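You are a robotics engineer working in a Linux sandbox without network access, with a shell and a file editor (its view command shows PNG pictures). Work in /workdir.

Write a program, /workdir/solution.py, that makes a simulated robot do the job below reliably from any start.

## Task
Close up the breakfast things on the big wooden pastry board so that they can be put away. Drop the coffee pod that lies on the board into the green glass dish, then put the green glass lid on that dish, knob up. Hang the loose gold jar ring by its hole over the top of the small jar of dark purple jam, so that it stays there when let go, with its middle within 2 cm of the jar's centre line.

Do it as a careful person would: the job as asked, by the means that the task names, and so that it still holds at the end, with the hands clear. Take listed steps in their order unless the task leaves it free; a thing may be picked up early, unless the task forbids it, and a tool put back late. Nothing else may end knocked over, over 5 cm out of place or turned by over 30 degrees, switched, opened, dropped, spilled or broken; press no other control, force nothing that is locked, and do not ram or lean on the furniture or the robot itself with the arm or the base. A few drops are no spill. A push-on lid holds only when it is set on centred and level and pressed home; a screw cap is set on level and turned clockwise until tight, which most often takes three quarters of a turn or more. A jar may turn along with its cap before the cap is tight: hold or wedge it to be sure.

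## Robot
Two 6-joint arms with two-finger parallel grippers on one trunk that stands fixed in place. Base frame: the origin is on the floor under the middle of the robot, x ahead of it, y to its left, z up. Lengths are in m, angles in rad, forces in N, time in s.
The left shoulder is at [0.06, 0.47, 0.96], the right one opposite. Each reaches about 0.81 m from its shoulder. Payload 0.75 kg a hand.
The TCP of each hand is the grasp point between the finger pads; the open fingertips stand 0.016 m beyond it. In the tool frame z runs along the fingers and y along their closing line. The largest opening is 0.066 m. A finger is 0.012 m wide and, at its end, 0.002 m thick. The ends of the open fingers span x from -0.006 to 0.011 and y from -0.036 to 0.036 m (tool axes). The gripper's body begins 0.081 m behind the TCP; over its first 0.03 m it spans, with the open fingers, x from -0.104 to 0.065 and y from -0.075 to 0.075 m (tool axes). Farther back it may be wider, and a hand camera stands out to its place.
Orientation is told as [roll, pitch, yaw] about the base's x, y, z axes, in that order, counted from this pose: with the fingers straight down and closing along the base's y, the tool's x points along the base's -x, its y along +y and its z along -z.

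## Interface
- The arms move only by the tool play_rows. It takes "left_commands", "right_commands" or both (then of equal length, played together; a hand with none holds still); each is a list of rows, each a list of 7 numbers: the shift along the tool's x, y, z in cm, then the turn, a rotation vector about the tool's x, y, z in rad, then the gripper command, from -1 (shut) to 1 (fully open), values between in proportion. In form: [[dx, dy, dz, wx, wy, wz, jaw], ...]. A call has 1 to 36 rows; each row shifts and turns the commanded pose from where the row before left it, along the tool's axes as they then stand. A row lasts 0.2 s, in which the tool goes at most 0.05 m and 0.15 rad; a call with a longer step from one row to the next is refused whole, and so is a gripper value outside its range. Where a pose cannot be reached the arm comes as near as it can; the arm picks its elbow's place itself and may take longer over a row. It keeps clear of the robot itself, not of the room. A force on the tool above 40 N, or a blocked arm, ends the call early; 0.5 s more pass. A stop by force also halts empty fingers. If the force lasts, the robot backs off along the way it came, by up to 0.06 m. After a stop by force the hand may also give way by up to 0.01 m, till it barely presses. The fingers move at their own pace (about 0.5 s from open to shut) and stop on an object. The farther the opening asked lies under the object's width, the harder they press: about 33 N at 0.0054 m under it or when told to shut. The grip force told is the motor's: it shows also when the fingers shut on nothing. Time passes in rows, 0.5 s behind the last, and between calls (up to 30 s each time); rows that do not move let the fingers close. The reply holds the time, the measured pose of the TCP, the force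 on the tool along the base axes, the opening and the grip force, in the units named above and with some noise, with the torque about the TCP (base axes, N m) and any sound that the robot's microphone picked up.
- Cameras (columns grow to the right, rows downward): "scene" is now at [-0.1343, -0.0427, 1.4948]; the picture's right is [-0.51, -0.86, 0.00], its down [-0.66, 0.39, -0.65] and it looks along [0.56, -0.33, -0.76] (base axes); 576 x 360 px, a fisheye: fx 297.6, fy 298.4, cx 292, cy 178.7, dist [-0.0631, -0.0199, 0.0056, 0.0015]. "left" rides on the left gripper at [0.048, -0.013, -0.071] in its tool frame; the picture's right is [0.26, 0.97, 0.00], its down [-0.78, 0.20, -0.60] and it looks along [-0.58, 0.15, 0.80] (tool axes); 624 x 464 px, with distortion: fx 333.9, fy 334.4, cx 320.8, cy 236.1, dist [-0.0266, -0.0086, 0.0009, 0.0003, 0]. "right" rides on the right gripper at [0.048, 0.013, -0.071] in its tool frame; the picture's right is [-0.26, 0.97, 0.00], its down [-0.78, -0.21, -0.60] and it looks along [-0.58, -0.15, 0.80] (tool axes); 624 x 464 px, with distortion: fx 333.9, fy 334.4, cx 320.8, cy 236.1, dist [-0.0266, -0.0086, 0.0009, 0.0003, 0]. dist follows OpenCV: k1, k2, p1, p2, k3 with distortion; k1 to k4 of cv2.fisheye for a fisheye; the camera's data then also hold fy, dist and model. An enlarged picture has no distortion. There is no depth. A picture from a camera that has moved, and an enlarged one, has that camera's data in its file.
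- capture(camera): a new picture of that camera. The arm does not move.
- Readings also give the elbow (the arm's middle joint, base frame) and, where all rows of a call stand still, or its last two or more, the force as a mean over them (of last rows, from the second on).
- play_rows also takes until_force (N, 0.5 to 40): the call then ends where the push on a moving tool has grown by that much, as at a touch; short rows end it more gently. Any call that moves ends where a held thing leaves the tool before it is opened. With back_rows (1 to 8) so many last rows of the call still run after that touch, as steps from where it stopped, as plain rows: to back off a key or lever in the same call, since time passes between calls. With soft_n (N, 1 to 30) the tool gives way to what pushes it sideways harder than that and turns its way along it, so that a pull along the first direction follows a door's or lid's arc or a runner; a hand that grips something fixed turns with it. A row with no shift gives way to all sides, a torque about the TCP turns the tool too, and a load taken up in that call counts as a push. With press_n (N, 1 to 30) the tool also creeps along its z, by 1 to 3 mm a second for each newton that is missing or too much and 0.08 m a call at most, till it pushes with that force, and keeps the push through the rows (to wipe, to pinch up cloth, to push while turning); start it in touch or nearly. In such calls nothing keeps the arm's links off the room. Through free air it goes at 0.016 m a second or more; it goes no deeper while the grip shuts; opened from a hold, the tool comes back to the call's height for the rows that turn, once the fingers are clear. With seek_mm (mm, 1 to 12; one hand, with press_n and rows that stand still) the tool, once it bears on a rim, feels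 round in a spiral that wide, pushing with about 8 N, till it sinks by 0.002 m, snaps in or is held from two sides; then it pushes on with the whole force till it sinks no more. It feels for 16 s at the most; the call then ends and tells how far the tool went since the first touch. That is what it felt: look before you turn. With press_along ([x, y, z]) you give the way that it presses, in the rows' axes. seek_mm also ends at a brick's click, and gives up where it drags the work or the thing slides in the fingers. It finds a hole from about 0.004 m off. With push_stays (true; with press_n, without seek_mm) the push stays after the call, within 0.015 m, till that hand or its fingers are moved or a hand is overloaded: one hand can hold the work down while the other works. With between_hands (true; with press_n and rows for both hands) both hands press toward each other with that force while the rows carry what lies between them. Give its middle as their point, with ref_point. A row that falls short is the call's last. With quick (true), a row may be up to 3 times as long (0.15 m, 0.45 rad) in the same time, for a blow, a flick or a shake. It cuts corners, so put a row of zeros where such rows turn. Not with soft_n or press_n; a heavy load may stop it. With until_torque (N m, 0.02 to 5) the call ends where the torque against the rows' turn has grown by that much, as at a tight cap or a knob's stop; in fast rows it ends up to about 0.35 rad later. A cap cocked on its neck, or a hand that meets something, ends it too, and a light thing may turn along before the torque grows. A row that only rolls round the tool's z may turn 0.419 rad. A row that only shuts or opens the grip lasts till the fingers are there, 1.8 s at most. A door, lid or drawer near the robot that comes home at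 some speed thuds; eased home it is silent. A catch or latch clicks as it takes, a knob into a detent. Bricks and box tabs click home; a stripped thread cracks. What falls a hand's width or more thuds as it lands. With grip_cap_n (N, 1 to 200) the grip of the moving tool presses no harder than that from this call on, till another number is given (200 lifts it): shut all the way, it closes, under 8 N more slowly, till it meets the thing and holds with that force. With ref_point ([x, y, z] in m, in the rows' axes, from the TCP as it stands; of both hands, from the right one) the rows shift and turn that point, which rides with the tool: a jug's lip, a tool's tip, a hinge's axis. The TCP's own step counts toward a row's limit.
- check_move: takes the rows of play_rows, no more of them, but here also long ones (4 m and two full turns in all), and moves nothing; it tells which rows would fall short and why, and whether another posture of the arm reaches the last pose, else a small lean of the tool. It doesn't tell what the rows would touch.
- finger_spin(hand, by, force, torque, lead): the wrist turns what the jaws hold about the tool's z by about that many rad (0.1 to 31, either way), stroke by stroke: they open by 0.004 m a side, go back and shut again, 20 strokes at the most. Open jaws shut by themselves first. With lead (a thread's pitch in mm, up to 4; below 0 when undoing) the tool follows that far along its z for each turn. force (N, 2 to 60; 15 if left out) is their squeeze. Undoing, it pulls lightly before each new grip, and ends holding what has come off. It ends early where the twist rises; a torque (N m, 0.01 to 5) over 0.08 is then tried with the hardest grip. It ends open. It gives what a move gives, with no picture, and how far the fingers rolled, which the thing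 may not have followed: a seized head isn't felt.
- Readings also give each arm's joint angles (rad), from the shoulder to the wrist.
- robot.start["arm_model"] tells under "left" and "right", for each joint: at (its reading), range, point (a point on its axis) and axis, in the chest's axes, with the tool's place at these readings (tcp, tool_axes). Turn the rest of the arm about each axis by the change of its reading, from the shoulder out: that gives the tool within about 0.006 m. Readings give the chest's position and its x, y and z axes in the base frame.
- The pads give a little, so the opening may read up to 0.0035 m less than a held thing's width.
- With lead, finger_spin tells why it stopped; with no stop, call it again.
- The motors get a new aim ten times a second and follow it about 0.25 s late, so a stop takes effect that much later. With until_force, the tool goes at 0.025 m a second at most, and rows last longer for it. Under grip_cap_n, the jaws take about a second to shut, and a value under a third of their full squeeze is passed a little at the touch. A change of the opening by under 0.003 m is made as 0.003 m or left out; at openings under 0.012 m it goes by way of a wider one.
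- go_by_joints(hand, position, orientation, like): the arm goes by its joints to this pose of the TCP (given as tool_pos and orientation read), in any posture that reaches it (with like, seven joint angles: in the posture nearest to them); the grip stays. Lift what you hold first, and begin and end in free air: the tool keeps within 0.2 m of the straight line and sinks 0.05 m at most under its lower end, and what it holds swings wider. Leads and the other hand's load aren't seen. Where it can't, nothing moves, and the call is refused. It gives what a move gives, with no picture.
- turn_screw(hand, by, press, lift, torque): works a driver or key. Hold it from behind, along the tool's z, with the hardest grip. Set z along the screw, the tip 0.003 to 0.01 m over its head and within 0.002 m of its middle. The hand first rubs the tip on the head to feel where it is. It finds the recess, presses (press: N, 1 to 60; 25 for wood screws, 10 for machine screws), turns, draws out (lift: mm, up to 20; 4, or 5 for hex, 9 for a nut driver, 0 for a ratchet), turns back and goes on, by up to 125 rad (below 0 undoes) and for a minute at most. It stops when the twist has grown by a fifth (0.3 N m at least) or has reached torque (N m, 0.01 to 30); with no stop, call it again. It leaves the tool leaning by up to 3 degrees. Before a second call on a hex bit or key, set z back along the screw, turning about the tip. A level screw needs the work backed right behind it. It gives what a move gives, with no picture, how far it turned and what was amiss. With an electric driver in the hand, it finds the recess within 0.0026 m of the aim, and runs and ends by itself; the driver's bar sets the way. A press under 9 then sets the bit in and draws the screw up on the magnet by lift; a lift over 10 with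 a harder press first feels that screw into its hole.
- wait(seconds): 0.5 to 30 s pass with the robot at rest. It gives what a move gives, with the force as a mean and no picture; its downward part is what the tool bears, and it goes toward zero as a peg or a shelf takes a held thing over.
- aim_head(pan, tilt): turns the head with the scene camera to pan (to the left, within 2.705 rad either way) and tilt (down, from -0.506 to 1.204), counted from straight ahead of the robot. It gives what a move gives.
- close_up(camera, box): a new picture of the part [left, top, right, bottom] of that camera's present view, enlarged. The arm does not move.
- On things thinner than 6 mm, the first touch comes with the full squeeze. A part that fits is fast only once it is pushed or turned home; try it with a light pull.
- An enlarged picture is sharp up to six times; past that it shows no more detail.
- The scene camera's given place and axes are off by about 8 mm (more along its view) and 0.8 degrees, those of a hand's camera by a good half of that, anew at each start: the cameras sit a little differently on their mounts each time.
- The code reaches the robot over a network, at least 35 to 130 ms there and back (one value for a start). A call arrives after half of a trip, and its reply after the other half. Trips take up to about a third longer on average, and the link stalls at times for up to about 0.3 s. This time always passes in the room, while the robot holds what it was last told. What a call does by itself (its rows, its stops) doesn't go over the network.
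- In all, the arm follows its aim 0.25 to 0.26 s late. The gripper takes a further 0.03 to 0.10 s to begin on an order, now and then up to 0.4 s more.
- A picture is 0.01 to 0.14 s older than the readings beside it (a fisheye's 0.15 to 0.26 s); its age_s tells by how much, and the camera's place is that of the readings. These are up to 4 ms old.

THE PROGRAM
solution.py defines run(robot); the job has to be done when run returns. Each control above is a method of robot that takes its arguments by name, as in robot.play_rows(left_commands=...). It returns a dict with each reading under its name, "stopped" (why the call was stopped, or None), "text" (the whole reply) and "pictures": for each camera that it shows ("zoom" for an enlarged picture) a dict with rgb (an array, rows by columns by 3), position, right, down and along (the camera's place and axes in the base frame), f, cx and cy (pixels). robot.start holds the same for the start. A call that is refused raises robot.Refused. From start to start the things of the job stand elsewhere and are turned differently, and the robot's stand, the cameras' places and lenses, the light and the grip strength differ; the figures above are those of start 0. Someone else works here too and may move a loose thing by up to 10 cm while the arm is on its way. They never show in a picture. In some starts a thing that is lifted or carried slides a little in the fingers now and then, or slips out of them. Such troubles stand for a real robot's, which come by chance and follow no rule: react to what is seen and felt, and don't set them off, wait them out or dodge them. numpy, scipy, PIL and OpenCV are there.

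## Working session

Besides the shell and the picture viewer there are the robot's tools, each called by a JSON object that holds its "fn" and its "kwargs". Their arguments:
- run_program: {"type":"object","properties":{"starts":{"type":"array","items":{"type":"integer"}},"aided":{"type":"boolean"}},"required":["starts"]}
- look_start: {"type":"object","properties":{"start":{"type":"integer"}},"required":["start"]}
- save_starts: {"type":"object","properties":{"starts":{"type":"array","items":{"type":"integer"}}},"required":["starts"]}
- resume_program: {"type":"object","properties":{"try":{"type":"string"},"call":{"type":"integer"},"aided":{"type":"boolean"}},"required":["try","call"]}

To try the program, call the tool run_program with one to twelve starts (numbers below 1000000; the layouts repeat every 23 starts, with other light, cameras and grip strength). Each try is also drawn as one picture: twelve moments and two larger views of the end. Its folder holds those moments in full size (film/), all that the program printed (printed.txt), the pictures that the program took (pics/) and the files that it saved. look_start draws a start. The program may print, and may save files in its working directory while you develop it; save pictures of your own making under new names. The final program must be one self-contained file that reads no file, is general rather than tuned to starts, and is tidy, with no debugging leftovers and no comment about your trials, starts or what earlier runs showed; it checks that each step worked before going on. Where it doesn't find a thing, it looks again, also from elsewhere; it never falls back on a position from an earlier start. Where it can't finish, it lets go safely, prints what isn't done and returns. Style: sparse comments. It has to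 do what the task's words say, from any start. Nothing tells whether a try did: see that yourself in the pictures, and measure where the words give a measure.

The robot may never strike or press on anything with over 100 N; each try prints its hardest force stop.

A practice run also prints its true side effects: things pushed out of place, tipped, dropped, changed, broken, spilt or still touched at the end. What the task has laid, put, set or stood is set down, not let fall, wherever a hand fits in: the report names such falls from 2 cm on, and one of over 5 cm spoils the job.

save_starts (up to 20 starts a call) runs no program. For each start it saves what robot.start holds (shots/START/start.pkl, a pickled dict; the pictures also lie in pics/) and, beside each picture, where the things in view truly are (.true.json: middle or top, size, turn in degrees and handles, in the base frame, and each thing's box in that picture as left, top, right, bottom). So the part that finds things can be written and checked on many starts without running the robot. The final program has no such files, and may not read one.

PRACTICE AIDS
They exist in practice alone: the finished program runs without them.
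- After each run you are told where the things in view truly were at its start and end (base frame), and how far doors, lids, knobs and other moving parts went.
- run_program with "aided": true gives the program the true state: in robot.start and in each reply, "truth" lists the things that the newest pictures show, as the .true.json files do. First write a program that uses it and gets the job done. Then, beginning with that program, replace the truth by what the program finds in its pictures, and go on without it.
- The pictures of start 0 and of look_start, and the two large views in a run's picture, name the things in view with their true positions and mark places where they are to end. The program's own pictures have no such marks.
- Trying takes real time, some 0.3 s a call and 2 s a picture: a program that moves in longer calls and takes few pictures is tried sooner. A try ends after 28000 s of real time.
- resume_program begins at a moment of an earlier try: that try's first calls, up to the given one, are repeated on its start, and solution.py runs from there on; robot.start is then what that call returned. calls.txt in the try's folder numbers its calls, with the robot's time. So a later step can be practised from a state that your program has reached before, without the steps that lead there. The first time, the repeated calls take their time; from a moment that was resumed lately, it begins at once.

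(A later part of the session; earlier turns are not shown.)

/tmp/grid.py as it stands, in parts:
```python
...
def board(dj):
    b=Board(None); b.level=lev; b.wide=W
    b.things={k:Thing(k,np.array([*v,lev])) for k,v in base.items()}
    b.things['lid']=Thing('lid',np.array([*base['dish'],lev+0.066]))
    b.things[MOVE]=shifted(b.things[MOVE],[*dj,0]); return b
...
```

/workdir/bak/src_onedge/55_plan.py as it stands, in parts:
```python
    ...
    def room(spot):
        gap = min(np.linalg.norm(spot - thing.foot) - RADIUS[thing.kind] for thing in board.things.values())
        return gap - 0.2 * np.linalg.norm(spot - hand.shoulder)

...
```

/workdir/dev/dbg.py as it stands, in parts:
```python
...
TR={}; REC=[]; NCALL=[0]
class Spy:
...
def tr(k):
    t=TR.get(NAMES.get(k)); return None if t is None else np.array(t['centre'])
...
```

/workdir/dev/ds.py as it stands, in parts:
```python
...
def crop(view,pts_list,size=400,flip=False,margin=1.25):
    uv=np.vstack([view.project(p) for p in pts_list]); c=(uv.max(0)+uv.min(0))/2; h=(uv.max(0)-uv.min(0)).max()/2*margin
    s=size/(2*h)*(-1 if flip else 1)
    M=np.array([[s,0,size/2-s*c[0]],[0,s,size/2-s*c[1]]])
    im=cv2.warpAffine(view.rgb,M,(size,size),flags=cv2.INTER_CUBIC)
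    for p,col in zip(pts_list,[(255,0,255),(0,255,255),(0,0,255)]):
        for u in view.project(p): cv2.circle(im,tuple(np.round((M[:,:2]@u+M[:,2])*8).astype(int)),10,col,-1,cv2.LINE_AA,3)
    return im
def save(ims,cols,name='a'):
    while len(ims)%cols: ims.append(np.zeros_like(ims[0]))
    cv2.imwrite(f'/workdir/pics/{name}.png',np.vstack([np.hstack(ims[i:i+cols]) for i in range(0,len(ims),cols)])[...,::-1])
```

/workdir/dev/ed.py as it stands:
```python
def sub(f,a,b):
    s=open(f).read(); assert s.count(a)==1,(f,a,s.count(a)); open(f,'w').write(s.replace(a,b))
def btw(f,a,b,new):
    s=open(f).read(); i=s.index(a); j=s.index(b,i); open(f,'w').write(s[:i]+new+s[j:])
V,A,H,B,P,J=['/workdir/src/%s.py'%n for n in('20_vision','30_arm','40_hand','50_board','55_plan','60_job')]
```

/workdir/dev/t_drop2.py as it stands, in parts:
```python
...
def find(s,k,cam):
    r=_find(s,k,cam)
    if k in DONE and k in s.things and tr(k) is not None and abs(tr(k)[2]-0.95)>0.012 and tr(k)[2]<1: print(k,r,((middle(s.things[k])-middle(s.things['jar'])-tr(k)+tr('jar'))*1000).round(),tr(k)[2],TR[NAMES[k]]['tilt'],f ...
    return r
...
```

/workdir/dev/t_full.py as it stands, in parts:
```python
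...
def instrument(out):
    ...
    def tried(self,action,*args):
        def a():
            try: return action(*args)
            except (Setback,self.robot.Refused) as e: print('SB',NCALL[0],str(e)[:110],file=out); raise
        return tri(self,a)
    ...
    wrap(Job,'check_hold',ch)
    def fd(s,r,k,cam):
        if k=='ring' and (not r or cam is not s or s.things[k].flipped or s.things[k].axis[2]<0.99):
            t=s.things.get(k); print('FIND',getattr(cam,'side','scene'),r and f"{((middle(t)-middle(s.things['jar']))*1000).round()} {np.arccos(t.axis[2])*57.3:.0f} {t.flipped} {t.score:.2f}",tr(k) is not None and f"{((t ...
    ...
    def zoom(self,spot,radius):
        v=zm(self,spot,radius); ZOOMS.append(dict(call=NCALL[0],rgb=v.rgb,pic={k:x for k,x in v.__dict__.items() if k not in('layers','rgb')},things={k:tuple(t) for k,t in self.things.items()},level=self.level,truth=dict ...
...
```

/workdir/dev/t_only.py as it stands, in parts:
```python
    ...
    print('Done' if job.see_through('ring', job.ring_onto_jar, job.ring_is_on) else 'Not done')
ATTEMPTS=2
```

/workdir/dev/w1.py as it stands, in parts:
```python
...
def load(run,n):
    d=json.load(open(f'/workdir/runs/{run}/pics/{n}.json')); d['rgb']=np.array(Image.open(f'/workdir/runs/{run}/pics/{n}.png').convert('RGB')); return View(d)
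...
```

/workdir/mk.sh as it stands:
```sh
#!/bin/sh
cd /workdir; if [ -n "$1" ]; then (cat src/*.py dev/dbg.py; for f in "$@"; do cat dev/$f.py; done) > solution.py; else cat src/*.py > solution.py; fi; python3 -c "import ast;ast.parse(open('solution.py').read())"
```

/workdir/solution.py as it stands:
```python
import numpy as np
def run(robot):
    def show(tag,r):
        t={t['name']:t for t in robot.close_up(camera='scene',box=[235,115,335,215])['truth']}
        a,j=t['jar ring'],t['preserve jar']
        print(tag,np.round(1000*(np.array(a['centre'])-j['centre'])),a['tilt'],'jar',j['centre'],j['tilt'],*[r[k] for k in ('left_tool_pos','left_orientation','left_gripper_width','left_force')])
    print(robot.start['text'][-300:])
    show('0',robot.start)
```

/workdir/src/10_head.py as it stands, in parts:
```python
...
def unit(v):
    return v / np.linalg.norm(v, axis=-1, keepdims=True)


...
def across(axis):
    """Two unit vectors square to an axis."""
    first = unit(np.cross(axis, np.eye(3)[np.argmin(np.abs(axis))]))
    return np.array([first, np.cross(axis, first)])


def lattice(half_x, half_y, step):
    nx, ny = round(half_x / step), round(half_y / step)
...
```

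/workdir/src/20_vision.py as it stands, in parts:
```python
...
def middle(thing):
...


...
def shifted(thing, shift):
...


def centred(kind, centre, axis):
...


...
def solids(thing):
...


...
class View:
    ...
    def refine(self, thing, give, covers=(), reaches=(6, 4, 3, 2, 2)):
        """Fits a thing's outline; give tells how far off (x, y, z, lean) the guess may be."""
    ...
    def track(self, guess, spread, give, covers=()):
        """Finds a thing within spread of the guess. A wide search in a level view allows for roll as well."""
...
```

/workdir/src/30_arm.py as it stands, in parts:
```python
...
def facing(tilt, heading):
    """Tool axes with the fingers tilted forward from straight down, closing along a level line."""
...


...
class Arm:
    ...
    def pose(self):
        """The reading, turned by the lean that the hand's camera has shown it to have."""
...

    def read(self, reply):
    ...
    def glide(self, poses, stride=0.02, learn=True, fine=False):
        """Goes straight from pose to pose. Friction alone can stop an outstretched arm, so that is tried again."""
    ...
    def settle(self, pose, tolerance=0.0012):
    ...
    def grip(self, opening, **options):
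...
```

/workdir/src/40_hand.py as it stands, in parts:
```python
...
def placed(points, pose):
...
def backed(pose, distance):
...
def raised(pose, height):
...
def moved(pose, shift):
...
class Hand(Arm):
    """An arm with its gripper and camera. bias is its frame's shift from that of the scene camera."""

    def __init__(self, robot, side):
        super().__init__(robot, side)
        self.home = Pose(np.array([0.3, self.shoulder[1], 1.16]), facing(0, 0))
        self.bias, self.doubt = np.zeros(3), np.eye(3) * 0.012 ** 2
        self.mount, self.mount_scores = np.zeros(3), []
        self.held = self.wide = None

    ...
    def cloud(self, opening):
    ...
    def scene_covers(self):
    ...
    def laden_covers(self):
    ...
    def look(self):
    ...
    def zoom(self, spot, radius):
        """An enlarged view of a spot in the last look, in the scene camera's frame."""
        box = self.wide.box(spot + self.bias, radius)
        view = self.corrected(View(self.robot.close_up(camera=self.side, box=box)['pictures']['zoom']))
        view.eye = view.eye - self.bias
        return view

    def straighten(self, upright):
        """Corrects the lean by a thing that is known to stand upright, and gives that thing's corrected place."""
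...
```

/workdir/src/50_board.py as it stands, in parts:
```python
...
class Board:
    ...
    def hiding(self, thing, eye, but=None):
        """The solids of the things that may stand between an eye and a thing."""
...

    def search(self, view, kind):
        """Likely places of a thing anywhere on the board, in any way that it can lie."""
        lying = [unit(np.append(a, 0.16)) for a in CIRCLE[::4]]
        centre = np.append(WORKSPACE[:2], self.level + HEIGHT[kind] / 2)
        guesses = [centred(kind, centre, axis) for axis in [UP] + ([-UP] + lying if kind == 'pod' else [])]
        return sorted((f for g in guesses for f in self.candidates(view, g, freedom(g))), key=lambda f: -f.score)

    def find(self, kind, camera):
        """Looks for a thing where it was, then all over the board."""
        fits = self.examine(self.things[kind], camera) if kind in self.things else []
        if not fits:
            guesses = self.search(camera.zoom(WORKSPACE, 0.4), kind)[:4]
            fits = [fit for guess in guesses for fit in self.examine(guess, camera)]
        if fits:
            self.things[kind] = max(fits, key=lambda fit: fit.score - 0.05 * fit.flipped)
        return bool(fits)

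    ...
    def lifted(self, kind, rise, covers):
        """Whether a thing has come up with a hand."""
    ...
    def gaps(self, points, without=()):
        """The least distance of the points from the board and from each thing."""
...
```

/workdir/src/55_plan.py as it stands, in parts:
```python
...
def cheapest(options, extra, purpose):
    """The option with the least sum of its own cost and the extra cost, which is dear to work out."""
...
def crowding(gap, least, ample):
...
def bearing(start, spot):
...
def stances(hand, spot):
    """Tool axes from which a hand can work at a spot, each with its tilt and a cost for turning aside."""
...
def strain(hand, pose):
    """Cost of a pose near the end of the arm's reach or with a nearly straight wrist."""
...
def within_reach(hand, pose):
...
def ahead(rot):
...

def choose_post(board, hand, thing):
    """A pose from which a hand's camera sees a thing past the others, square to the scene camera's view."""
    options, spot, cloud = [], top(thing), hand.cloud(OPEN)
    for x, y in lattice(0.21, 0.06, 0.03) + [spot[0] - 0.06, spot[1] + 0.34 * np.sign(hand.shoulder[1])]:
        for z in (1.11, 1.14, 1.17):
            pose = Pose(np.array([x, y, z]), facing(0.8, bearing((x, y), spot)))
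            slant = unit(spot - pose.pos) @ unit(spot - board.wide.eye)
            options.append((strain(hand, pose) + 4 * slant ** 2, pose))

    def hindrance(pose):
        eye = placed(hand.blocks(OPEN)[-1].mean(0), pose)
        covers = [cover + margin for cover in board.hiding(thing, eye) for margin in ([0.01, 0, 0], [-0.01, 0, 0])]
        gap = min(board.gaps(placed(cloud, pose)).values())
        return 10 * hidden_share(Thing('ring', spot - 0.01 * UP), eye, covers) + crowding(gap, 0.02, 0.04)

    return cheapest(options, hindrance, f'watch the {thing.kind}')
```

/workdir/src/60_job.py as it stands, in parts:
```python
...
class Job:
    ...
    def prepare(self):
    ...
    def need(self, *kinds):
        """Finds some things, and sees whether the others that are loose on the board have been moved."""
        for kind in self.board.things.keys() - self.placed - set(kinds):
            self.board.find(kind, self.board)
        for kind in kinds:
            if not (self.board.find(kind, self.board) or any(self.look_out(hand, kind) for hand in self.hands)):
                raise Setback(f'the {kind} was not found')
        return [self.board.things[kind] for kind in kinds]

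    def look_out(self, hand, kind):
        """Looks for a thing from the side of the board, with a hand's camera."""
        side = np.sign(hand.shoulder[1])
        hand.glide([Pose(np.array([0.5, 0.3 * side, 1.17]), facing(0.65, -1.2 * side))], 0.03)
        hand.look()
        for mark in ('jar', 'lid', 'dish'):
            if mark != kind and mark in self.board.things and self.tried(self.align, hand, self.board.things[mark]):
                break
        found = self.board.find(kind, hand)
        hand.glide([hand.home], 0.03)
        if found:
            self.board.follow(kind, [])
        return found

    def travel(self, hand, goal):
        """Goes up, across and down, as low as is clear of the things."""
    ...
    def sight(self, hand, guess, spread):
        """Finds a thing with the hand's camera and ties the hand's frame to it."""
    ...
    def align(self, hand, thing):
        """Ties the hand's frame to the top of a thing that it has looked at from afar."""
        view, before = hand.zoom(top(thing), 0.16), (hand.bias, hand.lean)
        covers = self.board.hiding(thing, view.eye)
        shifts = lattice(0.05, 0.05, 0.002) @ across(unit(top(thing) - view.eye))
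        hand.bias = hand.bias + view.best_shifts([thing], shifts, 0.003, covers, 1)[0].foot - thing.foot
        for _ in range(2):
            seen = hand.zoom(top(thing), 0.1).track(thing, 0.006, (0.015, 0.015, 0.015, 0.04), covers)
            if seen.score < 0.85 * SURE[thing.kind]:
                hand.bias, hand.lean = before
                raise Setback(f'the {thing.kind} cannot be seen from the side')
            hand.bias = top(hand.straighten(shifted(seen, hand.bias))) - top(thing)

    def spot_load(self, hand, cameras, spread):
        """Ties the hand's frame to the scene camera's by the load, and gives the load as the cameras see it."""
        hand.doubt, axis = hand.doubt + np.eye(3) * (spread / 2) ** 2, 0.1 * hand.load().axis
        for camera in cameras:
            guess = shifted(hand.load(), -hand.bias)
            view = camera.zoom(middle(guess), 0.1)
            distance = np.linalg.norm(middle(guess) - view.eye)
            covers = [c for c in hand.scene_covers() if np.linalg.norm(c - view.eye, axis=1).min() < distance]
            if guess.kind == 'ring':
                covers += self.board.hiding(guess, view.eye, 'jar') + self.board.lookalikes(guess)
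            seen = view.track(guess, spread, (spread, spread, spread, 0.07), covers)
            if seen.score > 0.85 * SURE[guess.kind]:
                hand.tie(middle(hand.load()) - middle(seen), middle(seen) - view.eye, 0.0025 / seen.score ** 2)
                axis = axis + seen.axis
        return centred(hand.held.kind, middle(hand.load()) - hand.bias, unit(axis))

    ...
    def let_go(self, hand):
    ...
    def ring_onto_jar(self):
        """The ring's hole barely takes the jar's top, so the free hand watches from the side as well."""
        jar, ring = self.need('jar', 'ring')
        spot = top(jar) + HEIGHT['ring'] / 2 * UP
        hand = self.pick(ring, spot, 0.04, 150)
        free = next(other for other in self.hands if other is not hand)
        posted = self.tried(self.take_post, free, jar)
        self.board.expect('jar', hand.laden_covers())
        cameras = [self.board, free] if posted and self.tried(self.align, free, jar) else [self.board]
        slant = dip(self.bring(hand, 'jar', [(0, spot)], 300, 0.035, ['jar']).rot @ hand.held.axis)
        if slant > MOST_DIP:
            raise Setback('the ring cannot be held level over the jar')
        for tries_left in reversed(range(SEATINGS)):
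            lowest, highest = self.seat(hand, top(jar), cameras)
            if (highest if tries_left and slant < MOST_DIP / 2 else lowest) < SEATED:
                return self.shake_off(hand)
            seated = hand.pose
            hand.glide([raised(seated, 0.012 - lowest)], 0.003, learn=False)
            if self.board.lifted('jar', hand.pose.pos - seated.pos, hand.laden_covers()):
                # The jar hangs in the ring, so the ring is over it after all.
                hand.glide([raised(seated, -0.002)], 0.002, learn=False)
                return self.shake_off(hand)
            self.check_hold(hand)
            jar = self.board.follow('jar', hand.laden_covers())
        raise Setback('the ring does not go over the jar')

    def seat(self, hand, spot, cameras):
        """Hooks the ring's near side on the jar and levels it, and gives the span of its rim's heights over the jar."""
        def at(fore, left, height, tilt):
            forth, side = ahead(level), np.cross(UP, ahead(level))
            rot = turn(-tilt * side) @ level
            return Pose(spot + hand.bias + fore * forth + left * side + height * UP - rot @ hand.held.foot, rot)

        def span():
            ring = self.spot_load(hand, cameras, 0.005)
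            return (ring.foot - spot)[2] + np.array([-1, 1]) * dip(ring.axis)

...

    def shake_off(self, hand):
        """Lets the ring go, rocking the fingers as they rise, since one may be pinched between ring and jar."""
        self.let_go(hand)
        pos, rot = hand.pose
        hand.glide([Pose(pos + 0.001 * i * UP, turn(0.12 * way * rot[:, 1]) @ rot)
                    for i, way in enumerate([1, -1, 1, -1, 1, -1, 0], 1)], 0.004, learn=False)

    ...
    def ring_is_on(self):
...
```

View /workdir/pics/a.png

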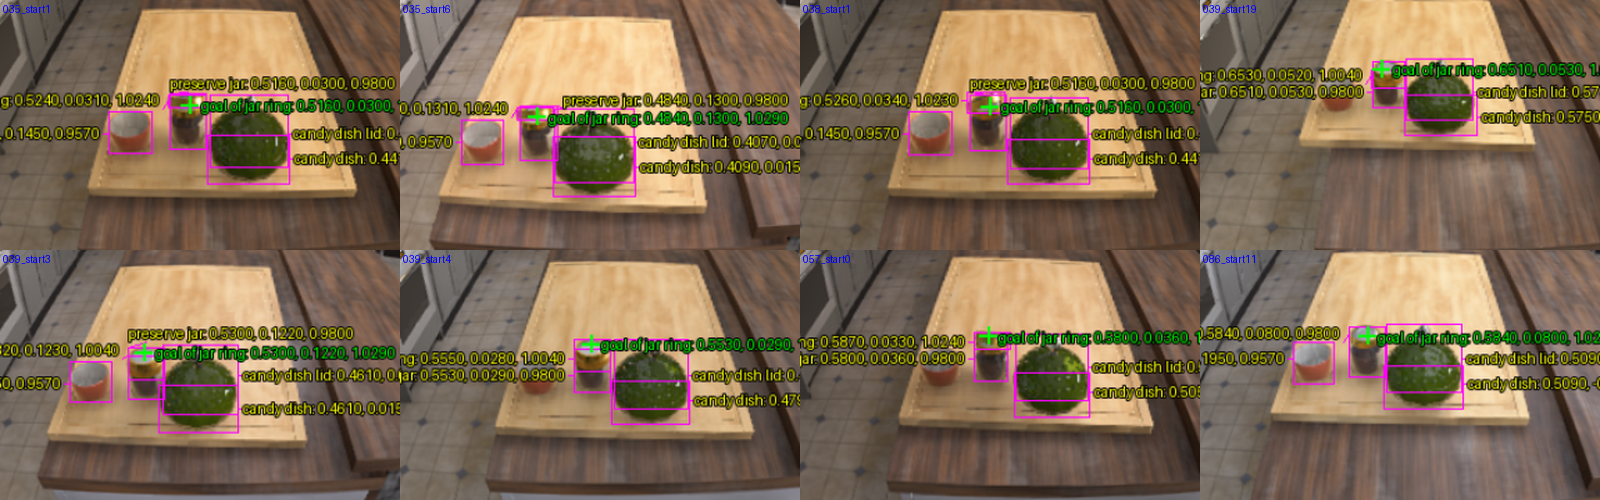

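```bash
cd /workdir && python3 - <<'E'
exec(open('/workdir/dev/ed.py').read())
sub(J,'''            seen = view.track(guess, spread, (spread, spread, spread, 0.07), covers)
''','''            give = (spread, spread, spread, 0.07)
            seen = view.track(guess, spread, give, covers)
            if pressed:
                # What bears on a rim is cocked in the fingers, and lies higher than the hand's place suggests.
                fits = [view.refine(centred(guess.kind, middle(guess) + 0.003 * UP, unit(guess.axis + [*lean, 0])),
                                    give, covers) for lean in 0.15 * CIRCLE[::5]]
                seen = max([seen] + fits, key=lambda fit: fit.score + 0.03 * (fit is seen))
''')
sub(J,'def spot_load(self, hand, cameras, spread):','def spot_load(self, hand, cameras, spread, pressed=False):')
sub(J,'ring = self.spot_load(hand, cameras, 0.005)','ring = self.spot_load(hand, cameras, 0.005, pressed=True)')
sub(B,'''        return sorted((f for g in guesses for f in self.candidates''','''        if kind == 'ring':
            guesses += [centred(kind, centre + 0.025 * UP, np.append(a, 0)) for a in CIRCLE[:20:3]]
        return sorted((f for g in guesses for f in self.candidates''')
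sub(P,'''def choose_post(''','''def choose_nudge(board, hands, ring):
    """The hand and the stroke of its shut fingers that lay a standing ring down where there is room."""
    options = []
    for hand in hands:
        for way in unit(ring.axis * [[1, 1, 0], [-1, -1, 0]]):
            for tilt, cost, rot in stances(hand, ring.foot):
                stroke = [Pose(middle(ring) + 0.035 * UP + d * way, rot) for d in (-0.04, 0.025)]
                cost += tilt ** 2 + sum(strain(hand, pose) for pose in stroke)
                options.append((cost + 3 * min(way @ ahead(rot), 0) ** 2, (hand, stroke, way)))

    def closeness(option):
        hand, stroke, way = option
        clouds = [placed(hand.cloud(0), pose) for pose in stroke] + solids(Thing('ring', middle(ring) + 0.045 * way))
        return crowding(min(board.gaps(np.vstack(clouds), ['ring']).values()), 0.002, 0.025)

    return cheapest(options, closeness, 'lay the ring flat')[:2]


def choose_post(''')
sub(J,'''        spot = top(jar) + HEIGHT['ring'] / 2 * UP
''','''        if abs(ring.axis[2]) < 0.5:
            return self.lay_flat(ring)
        spot = top(jar) + HEIGHT['ring'] / 2 * UP
''')
sub(J,'''    def seat(self''','''    def lay_flat(self, ring):
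        hand, stroke = choose_nudge(self.board, self.hands, ring)
        start, end = (moved(pose, hand.bias) for pose in stroke)
        hand.grip(0.0)
        self.travel(hand, raised(start, 0.03))
        hand.settle(start, 0.003)
        hand.glide([end], 0.003, learn=False)

    def seat(self''')
E
tail -c 200 src/55_plan.py | od -c | tail -3; head -3 src/60_job.py; ./mk.sh t_full t_only; sed -i 's/^ATTEMPTS=2/ATTEMPTS=3/' solution.py
```

```text
0000260   t   c   h       t   h   e       {   t   h   i   n   g   .   k
0000300   i   n   d   }   '   )  \n  \n
0000310
ATTEMPTS = 6
SEATINGS = 4
LID_SAG = 0.002
```

{"fn": "resume_program", "kwargs": {"try": "094_start209", "call": 184, "aided": true}}

```text
start 209: the program ran to its end; ended at 244 s after 48 calls; force stops 0; side effects: none; picture: runs/099_start209/film.png
truly, at the start (base frame, m): coffee pod middle [0.38, 0.135, 0.956], turned 0.0 degrees; candy dish middle [0.4, -0.085, 0.967], turned 0.0 degrees; candy dish lid middle [0.4, -0.235, 0.983], turned 0.0 degrees; jar ring middle [0.382, 0.04, 0.942], turned 0.0 degrees; preserve jar middle [0.475, 0.03, 0.98], turned 0.0 degrees; ramekin middle [0.47, 0.145, 0.957], turned 0.0 degrees
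truly, at the end (base frame, m): candy dish middle [0.4, -0.085, 0.967], turned 0.0 degrees; candy dish lid middle [0.401, -0.083, 1.049], turned 35.0 degrees; jar ring middle [0.551, 0.063, 0.942], turned 98.0 degrees; preserve jar middle [0.474, 0.022, 0.98], turned -5.0 degrees; ramekin middle [0.47, 0.145, 0.957], turned 0.0 degrees
truly, parts that move: island top drawer slides from 0 (shut) to 410 (open) mm: 0 at the start, 0 to 0 on the way, 0 at the end; island second drawer slides from 0 (shut) to 410 (open) mm: 0 at the start, 0 to 0 on the way, 0 at the end
FIND scene [ 69.  74. -24.] 89 False 0.74 [ 55.  74. -15.] 90
END [ 77.  41. -38.] 0 | None
FIND scene [ 61.  35. -25.] 78 False 0.82 [ 77.  41. -38.] 0
SB 41 there is no room to lay the ring flat
END [ 77.  41. -38.] 0 | None
FIND scene [ 61.  35. -25.] 78 False 0.82 [ 77.  41. -38.] 0
SB 46 there is no room to lay the ring flat
END [ 77.  41. -38.] 0 | None
Not done
```

```bash
cd /workdir && python3 - <<'E'
from PIL import Image, ImageDraw
import glob
fs=sorted(glob.glob('runs/099_start209/pics/*.png'))[-3:-1]+sorted(glob.glob('runs/099_start209/film/*.png'))[4:8]
im=Image.new('RGB',(1500,800))
for i,f in enumerate(fs):
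    a=Image.open(f).convert('RGB')
    if i>1: w,h=a.size; a=a.crop((w*.2,h*.2,w*.7,h*.75)).resize((500,345),Image.LANCZOS)
    a.thumbnail((500,400),Image.LANCZOS); ImageDraw.Draw(a).text((3,3),f[-12:],fill=(0,0,255)); im.paste(a,(500*(i%3),400*(i//3)))
im.save('pics/a.png')
E
```

```text
(no output)
```

View /workdir/pics/a.png

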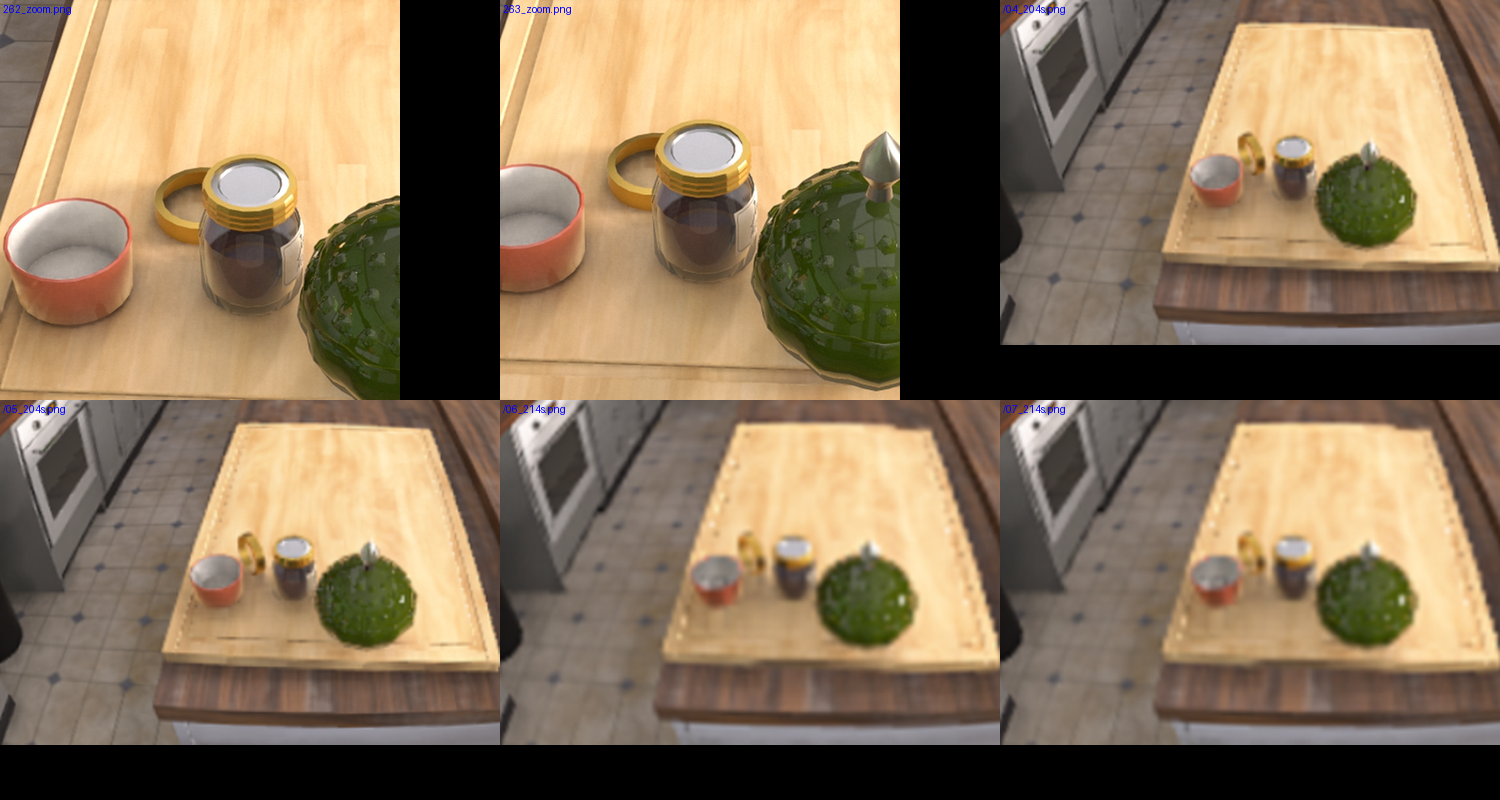

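```bash
cd /workdir && python3 - <<'E'
exec(open('/workdir/dev/ed.py').read())
sub(B,'''    def search(self, view, kind):
        """Likely places of a thing anywhere on the board, in any way that it can lie."""
''','''    def search(self, view, kind, on_edge):
        """Likely places of a thing anywhere on the board, in any way that it can lie, or else on its edge."""
''')
sub(B,'''        if kind == 'ring':
            guesses += [centred(kind, centre + 0.025 * UP, np.append(a, 0)) for a in CIRCLE[:20:3]]
''','''        if on_edge:
            guesses = [centred(kind, centre + 0.025 * UP, np.append(a, 0)) for a in CIRCLE[:20:3]]
''')
sub(B,'def find(self, kind, camera):','def find(self, kind, camera, on_edge=False):')
sub(B,'self.search(camera.zoom(WORKSPACE, 0.4), kind)[:4]','self.search(camera.zoom(WORKSPACE, 0.4), kind, on_edge)[:4]')
sub(J,'''            if not (self.board.find(kind, self.board) or any(self.look_out(hand, kind) for hand in self.hands)):
''','''            found = self.board.find(kind, self.board) or any(self.look_out(hand, kind) for hand in self.hands)
            if not (found or kind == 'ring' and self.board.find(kind, self.board, on_edge=True)):
''')
sub(J,'''        side = np.sign(hand.shoulder[1])
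        hand.glide([Pose(np.array([0.5, 0.3 * side, 1.17]), facing(0.65, -1.2 * side))], 0.03)
        hand.look()
        for mark in ('jar', 'lid', 'dish'):
            if mark != kind and mark in self.board.things and self.tried(self.align, hand, self.board.things[mark]):
                break
''','''        marks = [self.board.things[k] for k in ('jar', 'lid', 'dish') if k != kind and k in self.board.things]
        spot = marks[0].foot if marks else WORKSPACE
        place = np.array([min(spot[0] - 0.1, 0.5), spot[1] + 0.3 * np.sign(hand.shoulder[1]), 1.17])
        hand.glide([within_reach(hand, Pose(place, facing(0.65, bearing(place, spot))))], 0.03)
        hand.look()
        for mark in marks:
            if self.tried(self.align, hand, mark):
                break
''')
sub(J,'''        hand.glide([end], 0.003, learn=False)
''','''        hand.glide([end], 0.003, learn=False)
        del self.board.things['ring']
''')
open(P,'a').write('\n')
sub('/workdir/dev/t_full.py','def fd(s,r,k,cam):','def fd(s,r,k,cam,*_):')
E
./mk.sh t_full t_only; sed -i 's/^ATTEMPTS=2/ATTEMPTS=4/' solution.py
```

```text
(no output)
```

{"fn": "resume_program", "kwargs": {"try": "094_start209", "call": 184, "aided": true}}

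```text
start 209: the program ran to its end; ended at 281 s after 92 calls; force stops 1, the hardest at 40 N; side effects: ramekin was pushed out of place; picture: runs/100_start209/film.png
truly, at the start (base frame, m): coffee pod middle [0.38, 0.135, 0.956], turned 0.0 degrees; candy dish middle [0.4, -0.085, 0.967], turned 0.0 degrees; candy dish lid middle [0.4, -0.235, 0.983], turned 0.0 degrees; jar ring middle [0.382, 0.04, 0.942], turned 0.0 degrees; preserve jar middle [0.475, 0.03, 0.98], turned 0.0 degrees; ramekin middle [0.47, 0.145, 0.957], turned 0.0 degrees
truly, at the end (base frame, m): candy dish middle [0.4, -0.085, 0.967], turned 0.0 degrees; candy dish lid middle [0.401, -0.083, 1.049], turned 35.0 degrees; jar ring middle [0.529, 0.096, 0.965], turned 34.0 degrees; preserve jar middle [0.474, 0.022, 0.98], turned -5.0 degrees; ramekin middle [0.496, 0.157, 0.957], turned -58.0 degrees
truly, parts that move: island top drawer slides from 0 (shut) to 410 (open) mm: 0 at the start, 0 to 0 on the way, 0 at the end
FIND scene False [ 55.  74. -15.] 90
FIND left False [ 55.  74. -15.] 90
FIND right False [ 55.  74. -15.] 90
FIND scene [ 70.  74. -25.] 89 False 0.74 [ 55.  74. -15.] 90
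SB 54 the left arm does not get to its goal
END [ 55.  74. -15.] 90 | None
FIND scene [ 70.  74. -25.] 89 False 0.74 [ 55.  74. -15.] 90
SB 73 the left arm was stopped: stopped in row 3 (left hand): the force on the tool passed its limit at 40 N (the re
END [ 55.  74. -15.] 90 | None
FIND scene [ 70.  74. -25.] 89 False 0.73 [ 55.  74. -15.] 90
SB 85 there is no room to lay the ring flat
END [ 55.  74. -15.] 90 | None
FIND scene [ 70.  74. -25.] 89 False 0.73 [ 55.  74. -15.] 90
SB 90 there is no room to lay the ring flat
END [ 55.  74. -15.] 90 | None
Not done
```

```bash
cd /workdir && cut -c1-220 runs/100_start209/log.txt | head -40; python3 - <<'E'
from PIL import Image, ImageDraw
import glob
fs=sorted(glob.glob('/workdir/runs/100_start209/film/*.png'))[4:12]+[f for f in sorted(glob.glob('/workdir/runs/100_start209/pics/*.png')) if 'left' in f][-1:]
im=Image.new('RGB',(1500,1035))
for i,f in enumerate(fs):
    a=Image.open(f).convert('RGB')
    if i<8: w,h=a.size; a=a.crop((w*.15,h*.15,w*.65,h*.7))
    a=a.resize((500,345),Image.LANCZOS); ImageDraw.Draw(a).text((3,3),f[-12:],fill=(0,0,255)); im.paste(a,(500*(i%3),345*(i//3)))
im.save('/workdir/pics/a.png')
E
```

```text
dish mid=[394. -87. 962.] ax=[0. 0.] sc=0.00 err=[-6. -2. -5.] ttilt=0
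lid mid=[ 395.  -85. 1044.] ax=[0. 0.] sc=0.00 err=[-6. -2. -5.] ttilt=0
ring mid=[574.2  22.3 941.8] ax=[-0.1 -0. ] sc=0.62 err=[ 45.2 -73.7 -23.2] ttilt=90
jar mid=[479.9  19.3 979.8] ax=[0.1 0. ] sc=0.70 err=[ 5.9 -2.7 -0.2] ttilt=0
ramekin mid=[479.1 140.9 956.8] ax=[0.2 0. ] sc=0.64
    3 scene jar mid=[482.5  19.3 978.4] ax=[-1.7 -4.7] sc=0.60 err=[ 8.5 -2.7 -1.6] ttilt=0 d [ 2.6  0.  -1.4]
    4 scene jar mid=[480.6  19.4 979.3] ax=[-0.6 -0.9] sc=0.65 err=[ 6.6 -2.6 -0.7] ttilt=0 d [ 0.7  0.1 -0.5]
    5 scene jar mid=[479.4  16.8 979.2] ax=[0.3 1. ] sc=0.68 err=[ 5.4 -5.2 -0.8] ttilt=0 d [-0.5 -2.5 -0.6]
    6 scene jar mid=[479.6  18.2 980.2] ax=[0.1 0.2] sc=0.70 err=[ 5.6 -3.8  0.2] ttilt=0 d [-0.3 -1.1  0.4]
      F 54 left [12.9, -10.5, 31.0] [0.499, 0.1118, 0.992] [0.148, -0.81, -0.651] [0.764, 0.293, 0.0, 1.623, -0.508, 0.485, 0.538]
Setback: the left arm does not get to its goal
END [ 55.  74. -15.] 90 | None
      F 71 left [13.9, -12.0, 21.6] [0.5022, 0.1082, 0.9935] [0.119, -0.609, -0.733] [0.726, 0.37, 0.0, 1.41, -0.168, 0.761, 0.115]
      F 72 left [15.2, -14.0, 23.8] [0.5014, 0.1098, 0.9935] [0.117, -0.606, -0.725] [0.726, 0.367, 0.0, 1.414, -0.173, 0.764, 0.126]
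  !! 73 play_rows stopped in row 3 (left hand): the force on the tool passed its limit at 40 N (the readings
Setback: the left arm was stopped: stopped in row 3 (left hand): the force on the tool passed its limit at 40 N (the readings are from after the stop); the commanded pose is now the measured one
END [ 55.  74. -15.] 90 | None
Setback: there is no room to lay the ring flat
END [ 55.  74. -15.] 90 | None
Setback: there is no room to lay the ring flat
END [ 55.  74. -15.] 90 | None
Not done
```

View /workdir/pics/a.png

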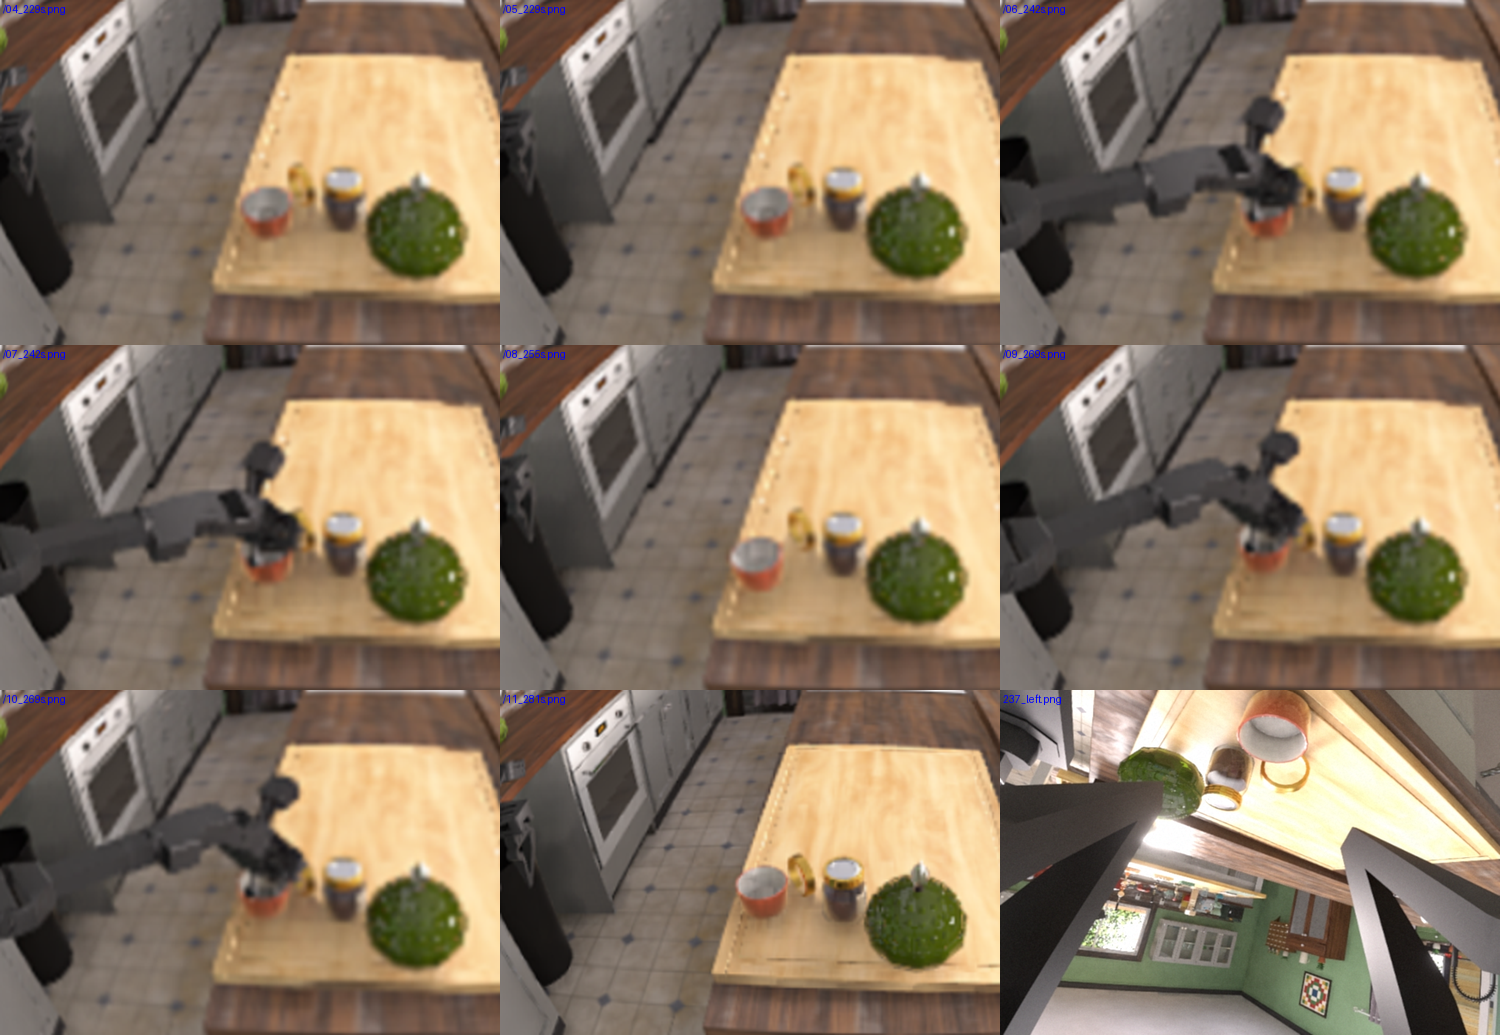

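```bash
cd /workdir && python3 - <<'E'
exec(open('/workdir/dev/ed.py').read())
sub(H,'''    """An arm with its gripper and camera. bias is its frame's shift from that of the scene camera."""''',
'''    """An arm with its gripper and camera. Its frame is off the scene camera's by bias nearby, by far_bias afar."""''')
sub(H,'''        self.bias, self.doubt = np.zeros(3), np.eye(3) * 0.012 ** 2''','''        self.bias, self.far_bias, self.doubt = np.zeros(3), np.zeros(3), np.eye(3) * 0.012 ** 2''')
sub(H,'box = self.wide.box(spot + self.bias, radius)','box = self.wide.box(spot + self.far_bias, radius)')
sub(H,'view.eye = view.eye - self.bias','view.eye = view.eye - self.far_bias')
sub(J,'''        view, before = hand.zoom(top(thing), 0.16), (hand.bias, hand.lean)
        covers = self.board.hiding(thing, view.eye)
        shifts = lattice(0.05, 0.05, 0.002) @ across(unit(top(thing) - view.eye))
        hand.bias = hand.bias + view''','''        hand.far_bias, lean = hand.bias, hand.lean
        view = hand.zoom(top(thing), 0.16)
        covers = self.board.hiding(thing, view.eye)
        shifts = lattice(0.05, 0.05, 0.002) @ across(unit(top(thing) - view.eye))
        hand.far_bias = hand.bias + view''')
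sub(J,'hand.bias, hand.lean = before','hand.far_bias, hand.lean = hand.bias, lean')
sub(J,'hand.bias = top(hand.straighten(shifted(seen, hand.bias))) - top(thing)','hand.far_bias = top(hand.straighten(shifted(seen, hand.far_bias))) - top(thing)')
sub(J,'''        hand, stroke = choose_nudge(self.board, self.hands, ring)
        start, end = (moved(pose, hand.bias) for pose in stroke)
        hand.grip(0.0)
        self.travel(hand, raised(start, 0.03))
        hand.settle(start, 0.003)
        hand.glide([end], 0.003, learn=False)
''','''        hand, (start, end) = choose_nudge(self.board, self.hands, ring)
        self.travel(hand, moved(backed(start, 0.06), hand.bias))
        self.sight(hand, shifted(ring, hand.bias), 0.03)
        hand.grip(0.0)
        hand.settle(moved(start, hand.bias), 0.003)
        hand.glide([moved(end, hand.bias)], 0.003, learn=False)
''')
E
grep -n "bias" src/*.py | grep -v "hand.bias" | cut -c1-150; ./mk.sh t_full t_only; sed -i 's/^ATTEMPTS=2/ATTEMPTS=4/' solution.py
```

```text
src/40_hand.py:37:    """An arm with its gripper and camera. Its frame is off the scene camera's by bias nearby, by far_bias afar."""
src/40_hand.py:42:        self.bias, self.far_bias, self.doubt = np.zeros(3), np.zeros(3), np.eye(3) * 0.012 ** 2
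src/40_hand.py:55:        return [placed(block, self.pose) - self.bias for block in self.blocks(self.width)]
src/40_hand.py:58:        return self.scene_covers() + solids(shifted(self.load(), -self.bias))
src/40_hand.py:63:    def tie(self, bias, sight, depth_error):
src/40_hand.py:64:        """Takes in a measure of the bias that is sharp across a line of sight and less so along it."""
src/40_hand.py:67:        self.bias = self.bias + gain @ (bias - self.bias)
src/40_hand.py:107:        box = self.wide.box(spot + self.far_bias, radius)
src/40_hand.py:109:        view.eye = view.eye - self.far_bias
src/40_hand.py:122:        self.bias = middle(self.load()) - middle(seen)
src/50_board.py:152:    def lookalikes(self, thing, bias=0):
src/50_board.py:154:        return [solid(self.things['jar'], 'band') + bias] if thing.kind == 'ring' else []
src/60_job.py:156:            hand.far_bias = top(hand.straighten(shifted(seen, hand.far_bias))) - top(thing)
```

{"fn": "resume_program", "kwargs": {"try": "094_start209", "call": 184, "aided": true}}

```text
start 209: the program ran to its end; ended at 325 s after 119 calls; force stops 0; side effects: none; picture: runs/101_start209/film.png
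truly, at the start (base frame, m): coffee pod middle [0.38, 0.135, 0.956], turned 0.0 degrees; candy dish middle [0.4, -0.085, 0.967], turned 0.0 degrees; candy dish lid middle [0.4, -0.235, 0.983], turned 0.0 degrees; jar ring middle [0.382, 0.04, 0.942], turned 0.0 degrees; preserve jar middle [0.475, 0.03, 0.98], turned 0.0 degrees; ramekin middle [0.47, 0.145, 0.957], turned 0.0 degrees
truly, at the end (base frame, m): candy dish middle [0.4, -0.085, 0.967], turned 0.0 degrees; candy dish lid middle [0.401, -0.083, 1.049], turned 35.0 degrees; jar ring middle [0.477, 0.021, 1.004], turned 118.0 degrees; preserve jar middle [0.477, 0.02, 0.98], turned -10.0 degrees; ramekin middle [0.47, 0.145, 0.957], turned 0.0 degrees
truly, parts that move: island top drawer slides from 0 (shut) to 410 (open) mm: 0 at the start, 0 to 0 on the way, 0 at the end
FIND scene False [ 55.  74. -15.] 90
FIND left False [ 55.  74. -15.] 90
FIND right False [ 55.  74. -15.] 90
FIND scene [ 69.  73. -24.] 89 False 0.74 [ 55.  74. -15.] 90
END [ 78.  41. -38.] 0 | None
o6.8 o6.8 -1,0,-5|0 h -5,-4 t43 b0.85; END [ 0.  1. 24.] 0 | [ 1.  0. 25.] 1 0.77
Done
```

```bash
cd /workdir && python3 - <<'E'
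exec(open('/workdir/dev/ed.py').read())
sub(J,'''            if (highest if tries_left and slant < MOST_DIP / 2 else lowest) < SEATED:
                return self.shake_off(hand)
            seated = hand.pose
            hand.glide([raised(seated, 0.012 - lowest)], 0.003, learn=False)
            if self.board.lifted('jar', hand.pose.pos - seated.pos, hand.laden_covers()):
                # The jar hangs in the ring, so the ring is over it after all.
                hand.glide([raised(seated, -0.002)], 0.002, learn=False)
                return self.shake_off(hand)
''','''            if (highest if tries_left and slant < MOST_DIP / 2 else lowest) < SEATED:
                return self.leave_ring(hand, aslant=highest >= SEATED)
            if self.jar_follows(hand, 0.012 - lowest):
                return self.leave_ring(hand, aslant=False)
''')
sub(J,'''    def shake_off(self, hand):
        """Lets the ring go, rocking the fingers as they rise, since one may be pinched between ring and jar."""
        self.let_go(hand)
''','''    def jar_follows(self, hand, height):
        """Raises the hand and tells whether the jar is caught and comes up too; if so, it is set down again."""
        start = hand.pose
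        hand.glide([raised(start, height)], 0.003, learn=False)
        caught = self.board.lifted('jar', hand.pose.pos - start.pos, hand.laden_covers())
        if caught:
            hand.glide([raised(start, -0.002)], 0.002, learn=False)
        return caught

    def leave_ring(self, hand, aslant):
        """Rocking frees a finger that is pinched between ring and jar, but may flip off a ring that hangs aslant."""
        self.let_go(hand)
        if aslant and not self.jar_follows(hand, 0.015):
            return
''')
sub(H,'''        return self.scene_covers() + solids(shifted(self.load(), -self.bias))''','''        return self.scene_covers() + (solids(shifted(self.load(), -self.bias)) if self.held else [])''')
E
cat > dev/t_cock.py <<'E'
VERB=False
SEATINGS=1
def run(robot):
    rng=np.random.default_rng(int(abs(robot.start['pictures']['scene']['f'])*10)); robot=Spy(robot)
    job=Job(robot); job.prepare(); off=rng.choice([-1,1])*rng.uniform(0.005,0.008)
    seat=Job.seat; lv=Job.leave_ring; lg=Job.let_go
    def st(tag):
        job.board.zoom(top(job.board.things['jar']),0.1)
        print(tag,((tr('ring')-tr('jar'))*1000).round(),TR['jar ring']['tilt'],TR['preserve jar']['tilt'],end='; ')
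    def s2(s,h,spot,c):
        gl=h.glide
        def g(p,*a,**k):
            if len(p)!=5 or not k.get('fine'): gl(p,*a,**k)
        h.glide=g
        r=seat(s,h,spot+off*np.cross(UP,ahead(h.pose.rot)),c); del h.glide; print('off %.0f h'%(off*1000),(r*1000).round(),end=' '); st('held'); return r
    def l2(s,h): lg(s,h); st('open')
    def v2(s,h,aslant): lv(s,h,aslant and not ROCK); st('left%d'%aslant)
    jf=Job.jar_follows
    def j2(s,h,z):
        r=jf(s,h,z); print('caught',r,end=' '); return r
    Job.seat=s2; Job.let_go=l2; Job.leave_ring=v2; Job.jar_follows=j2
    job.tried(job.ring_onto_jar)
    job.tried(job.retreat,job.hands[0]); st('END'); print(job.ring_is_on())
ROCK=False
E
./mk.sh t_cock
```

```text
(no output)
```

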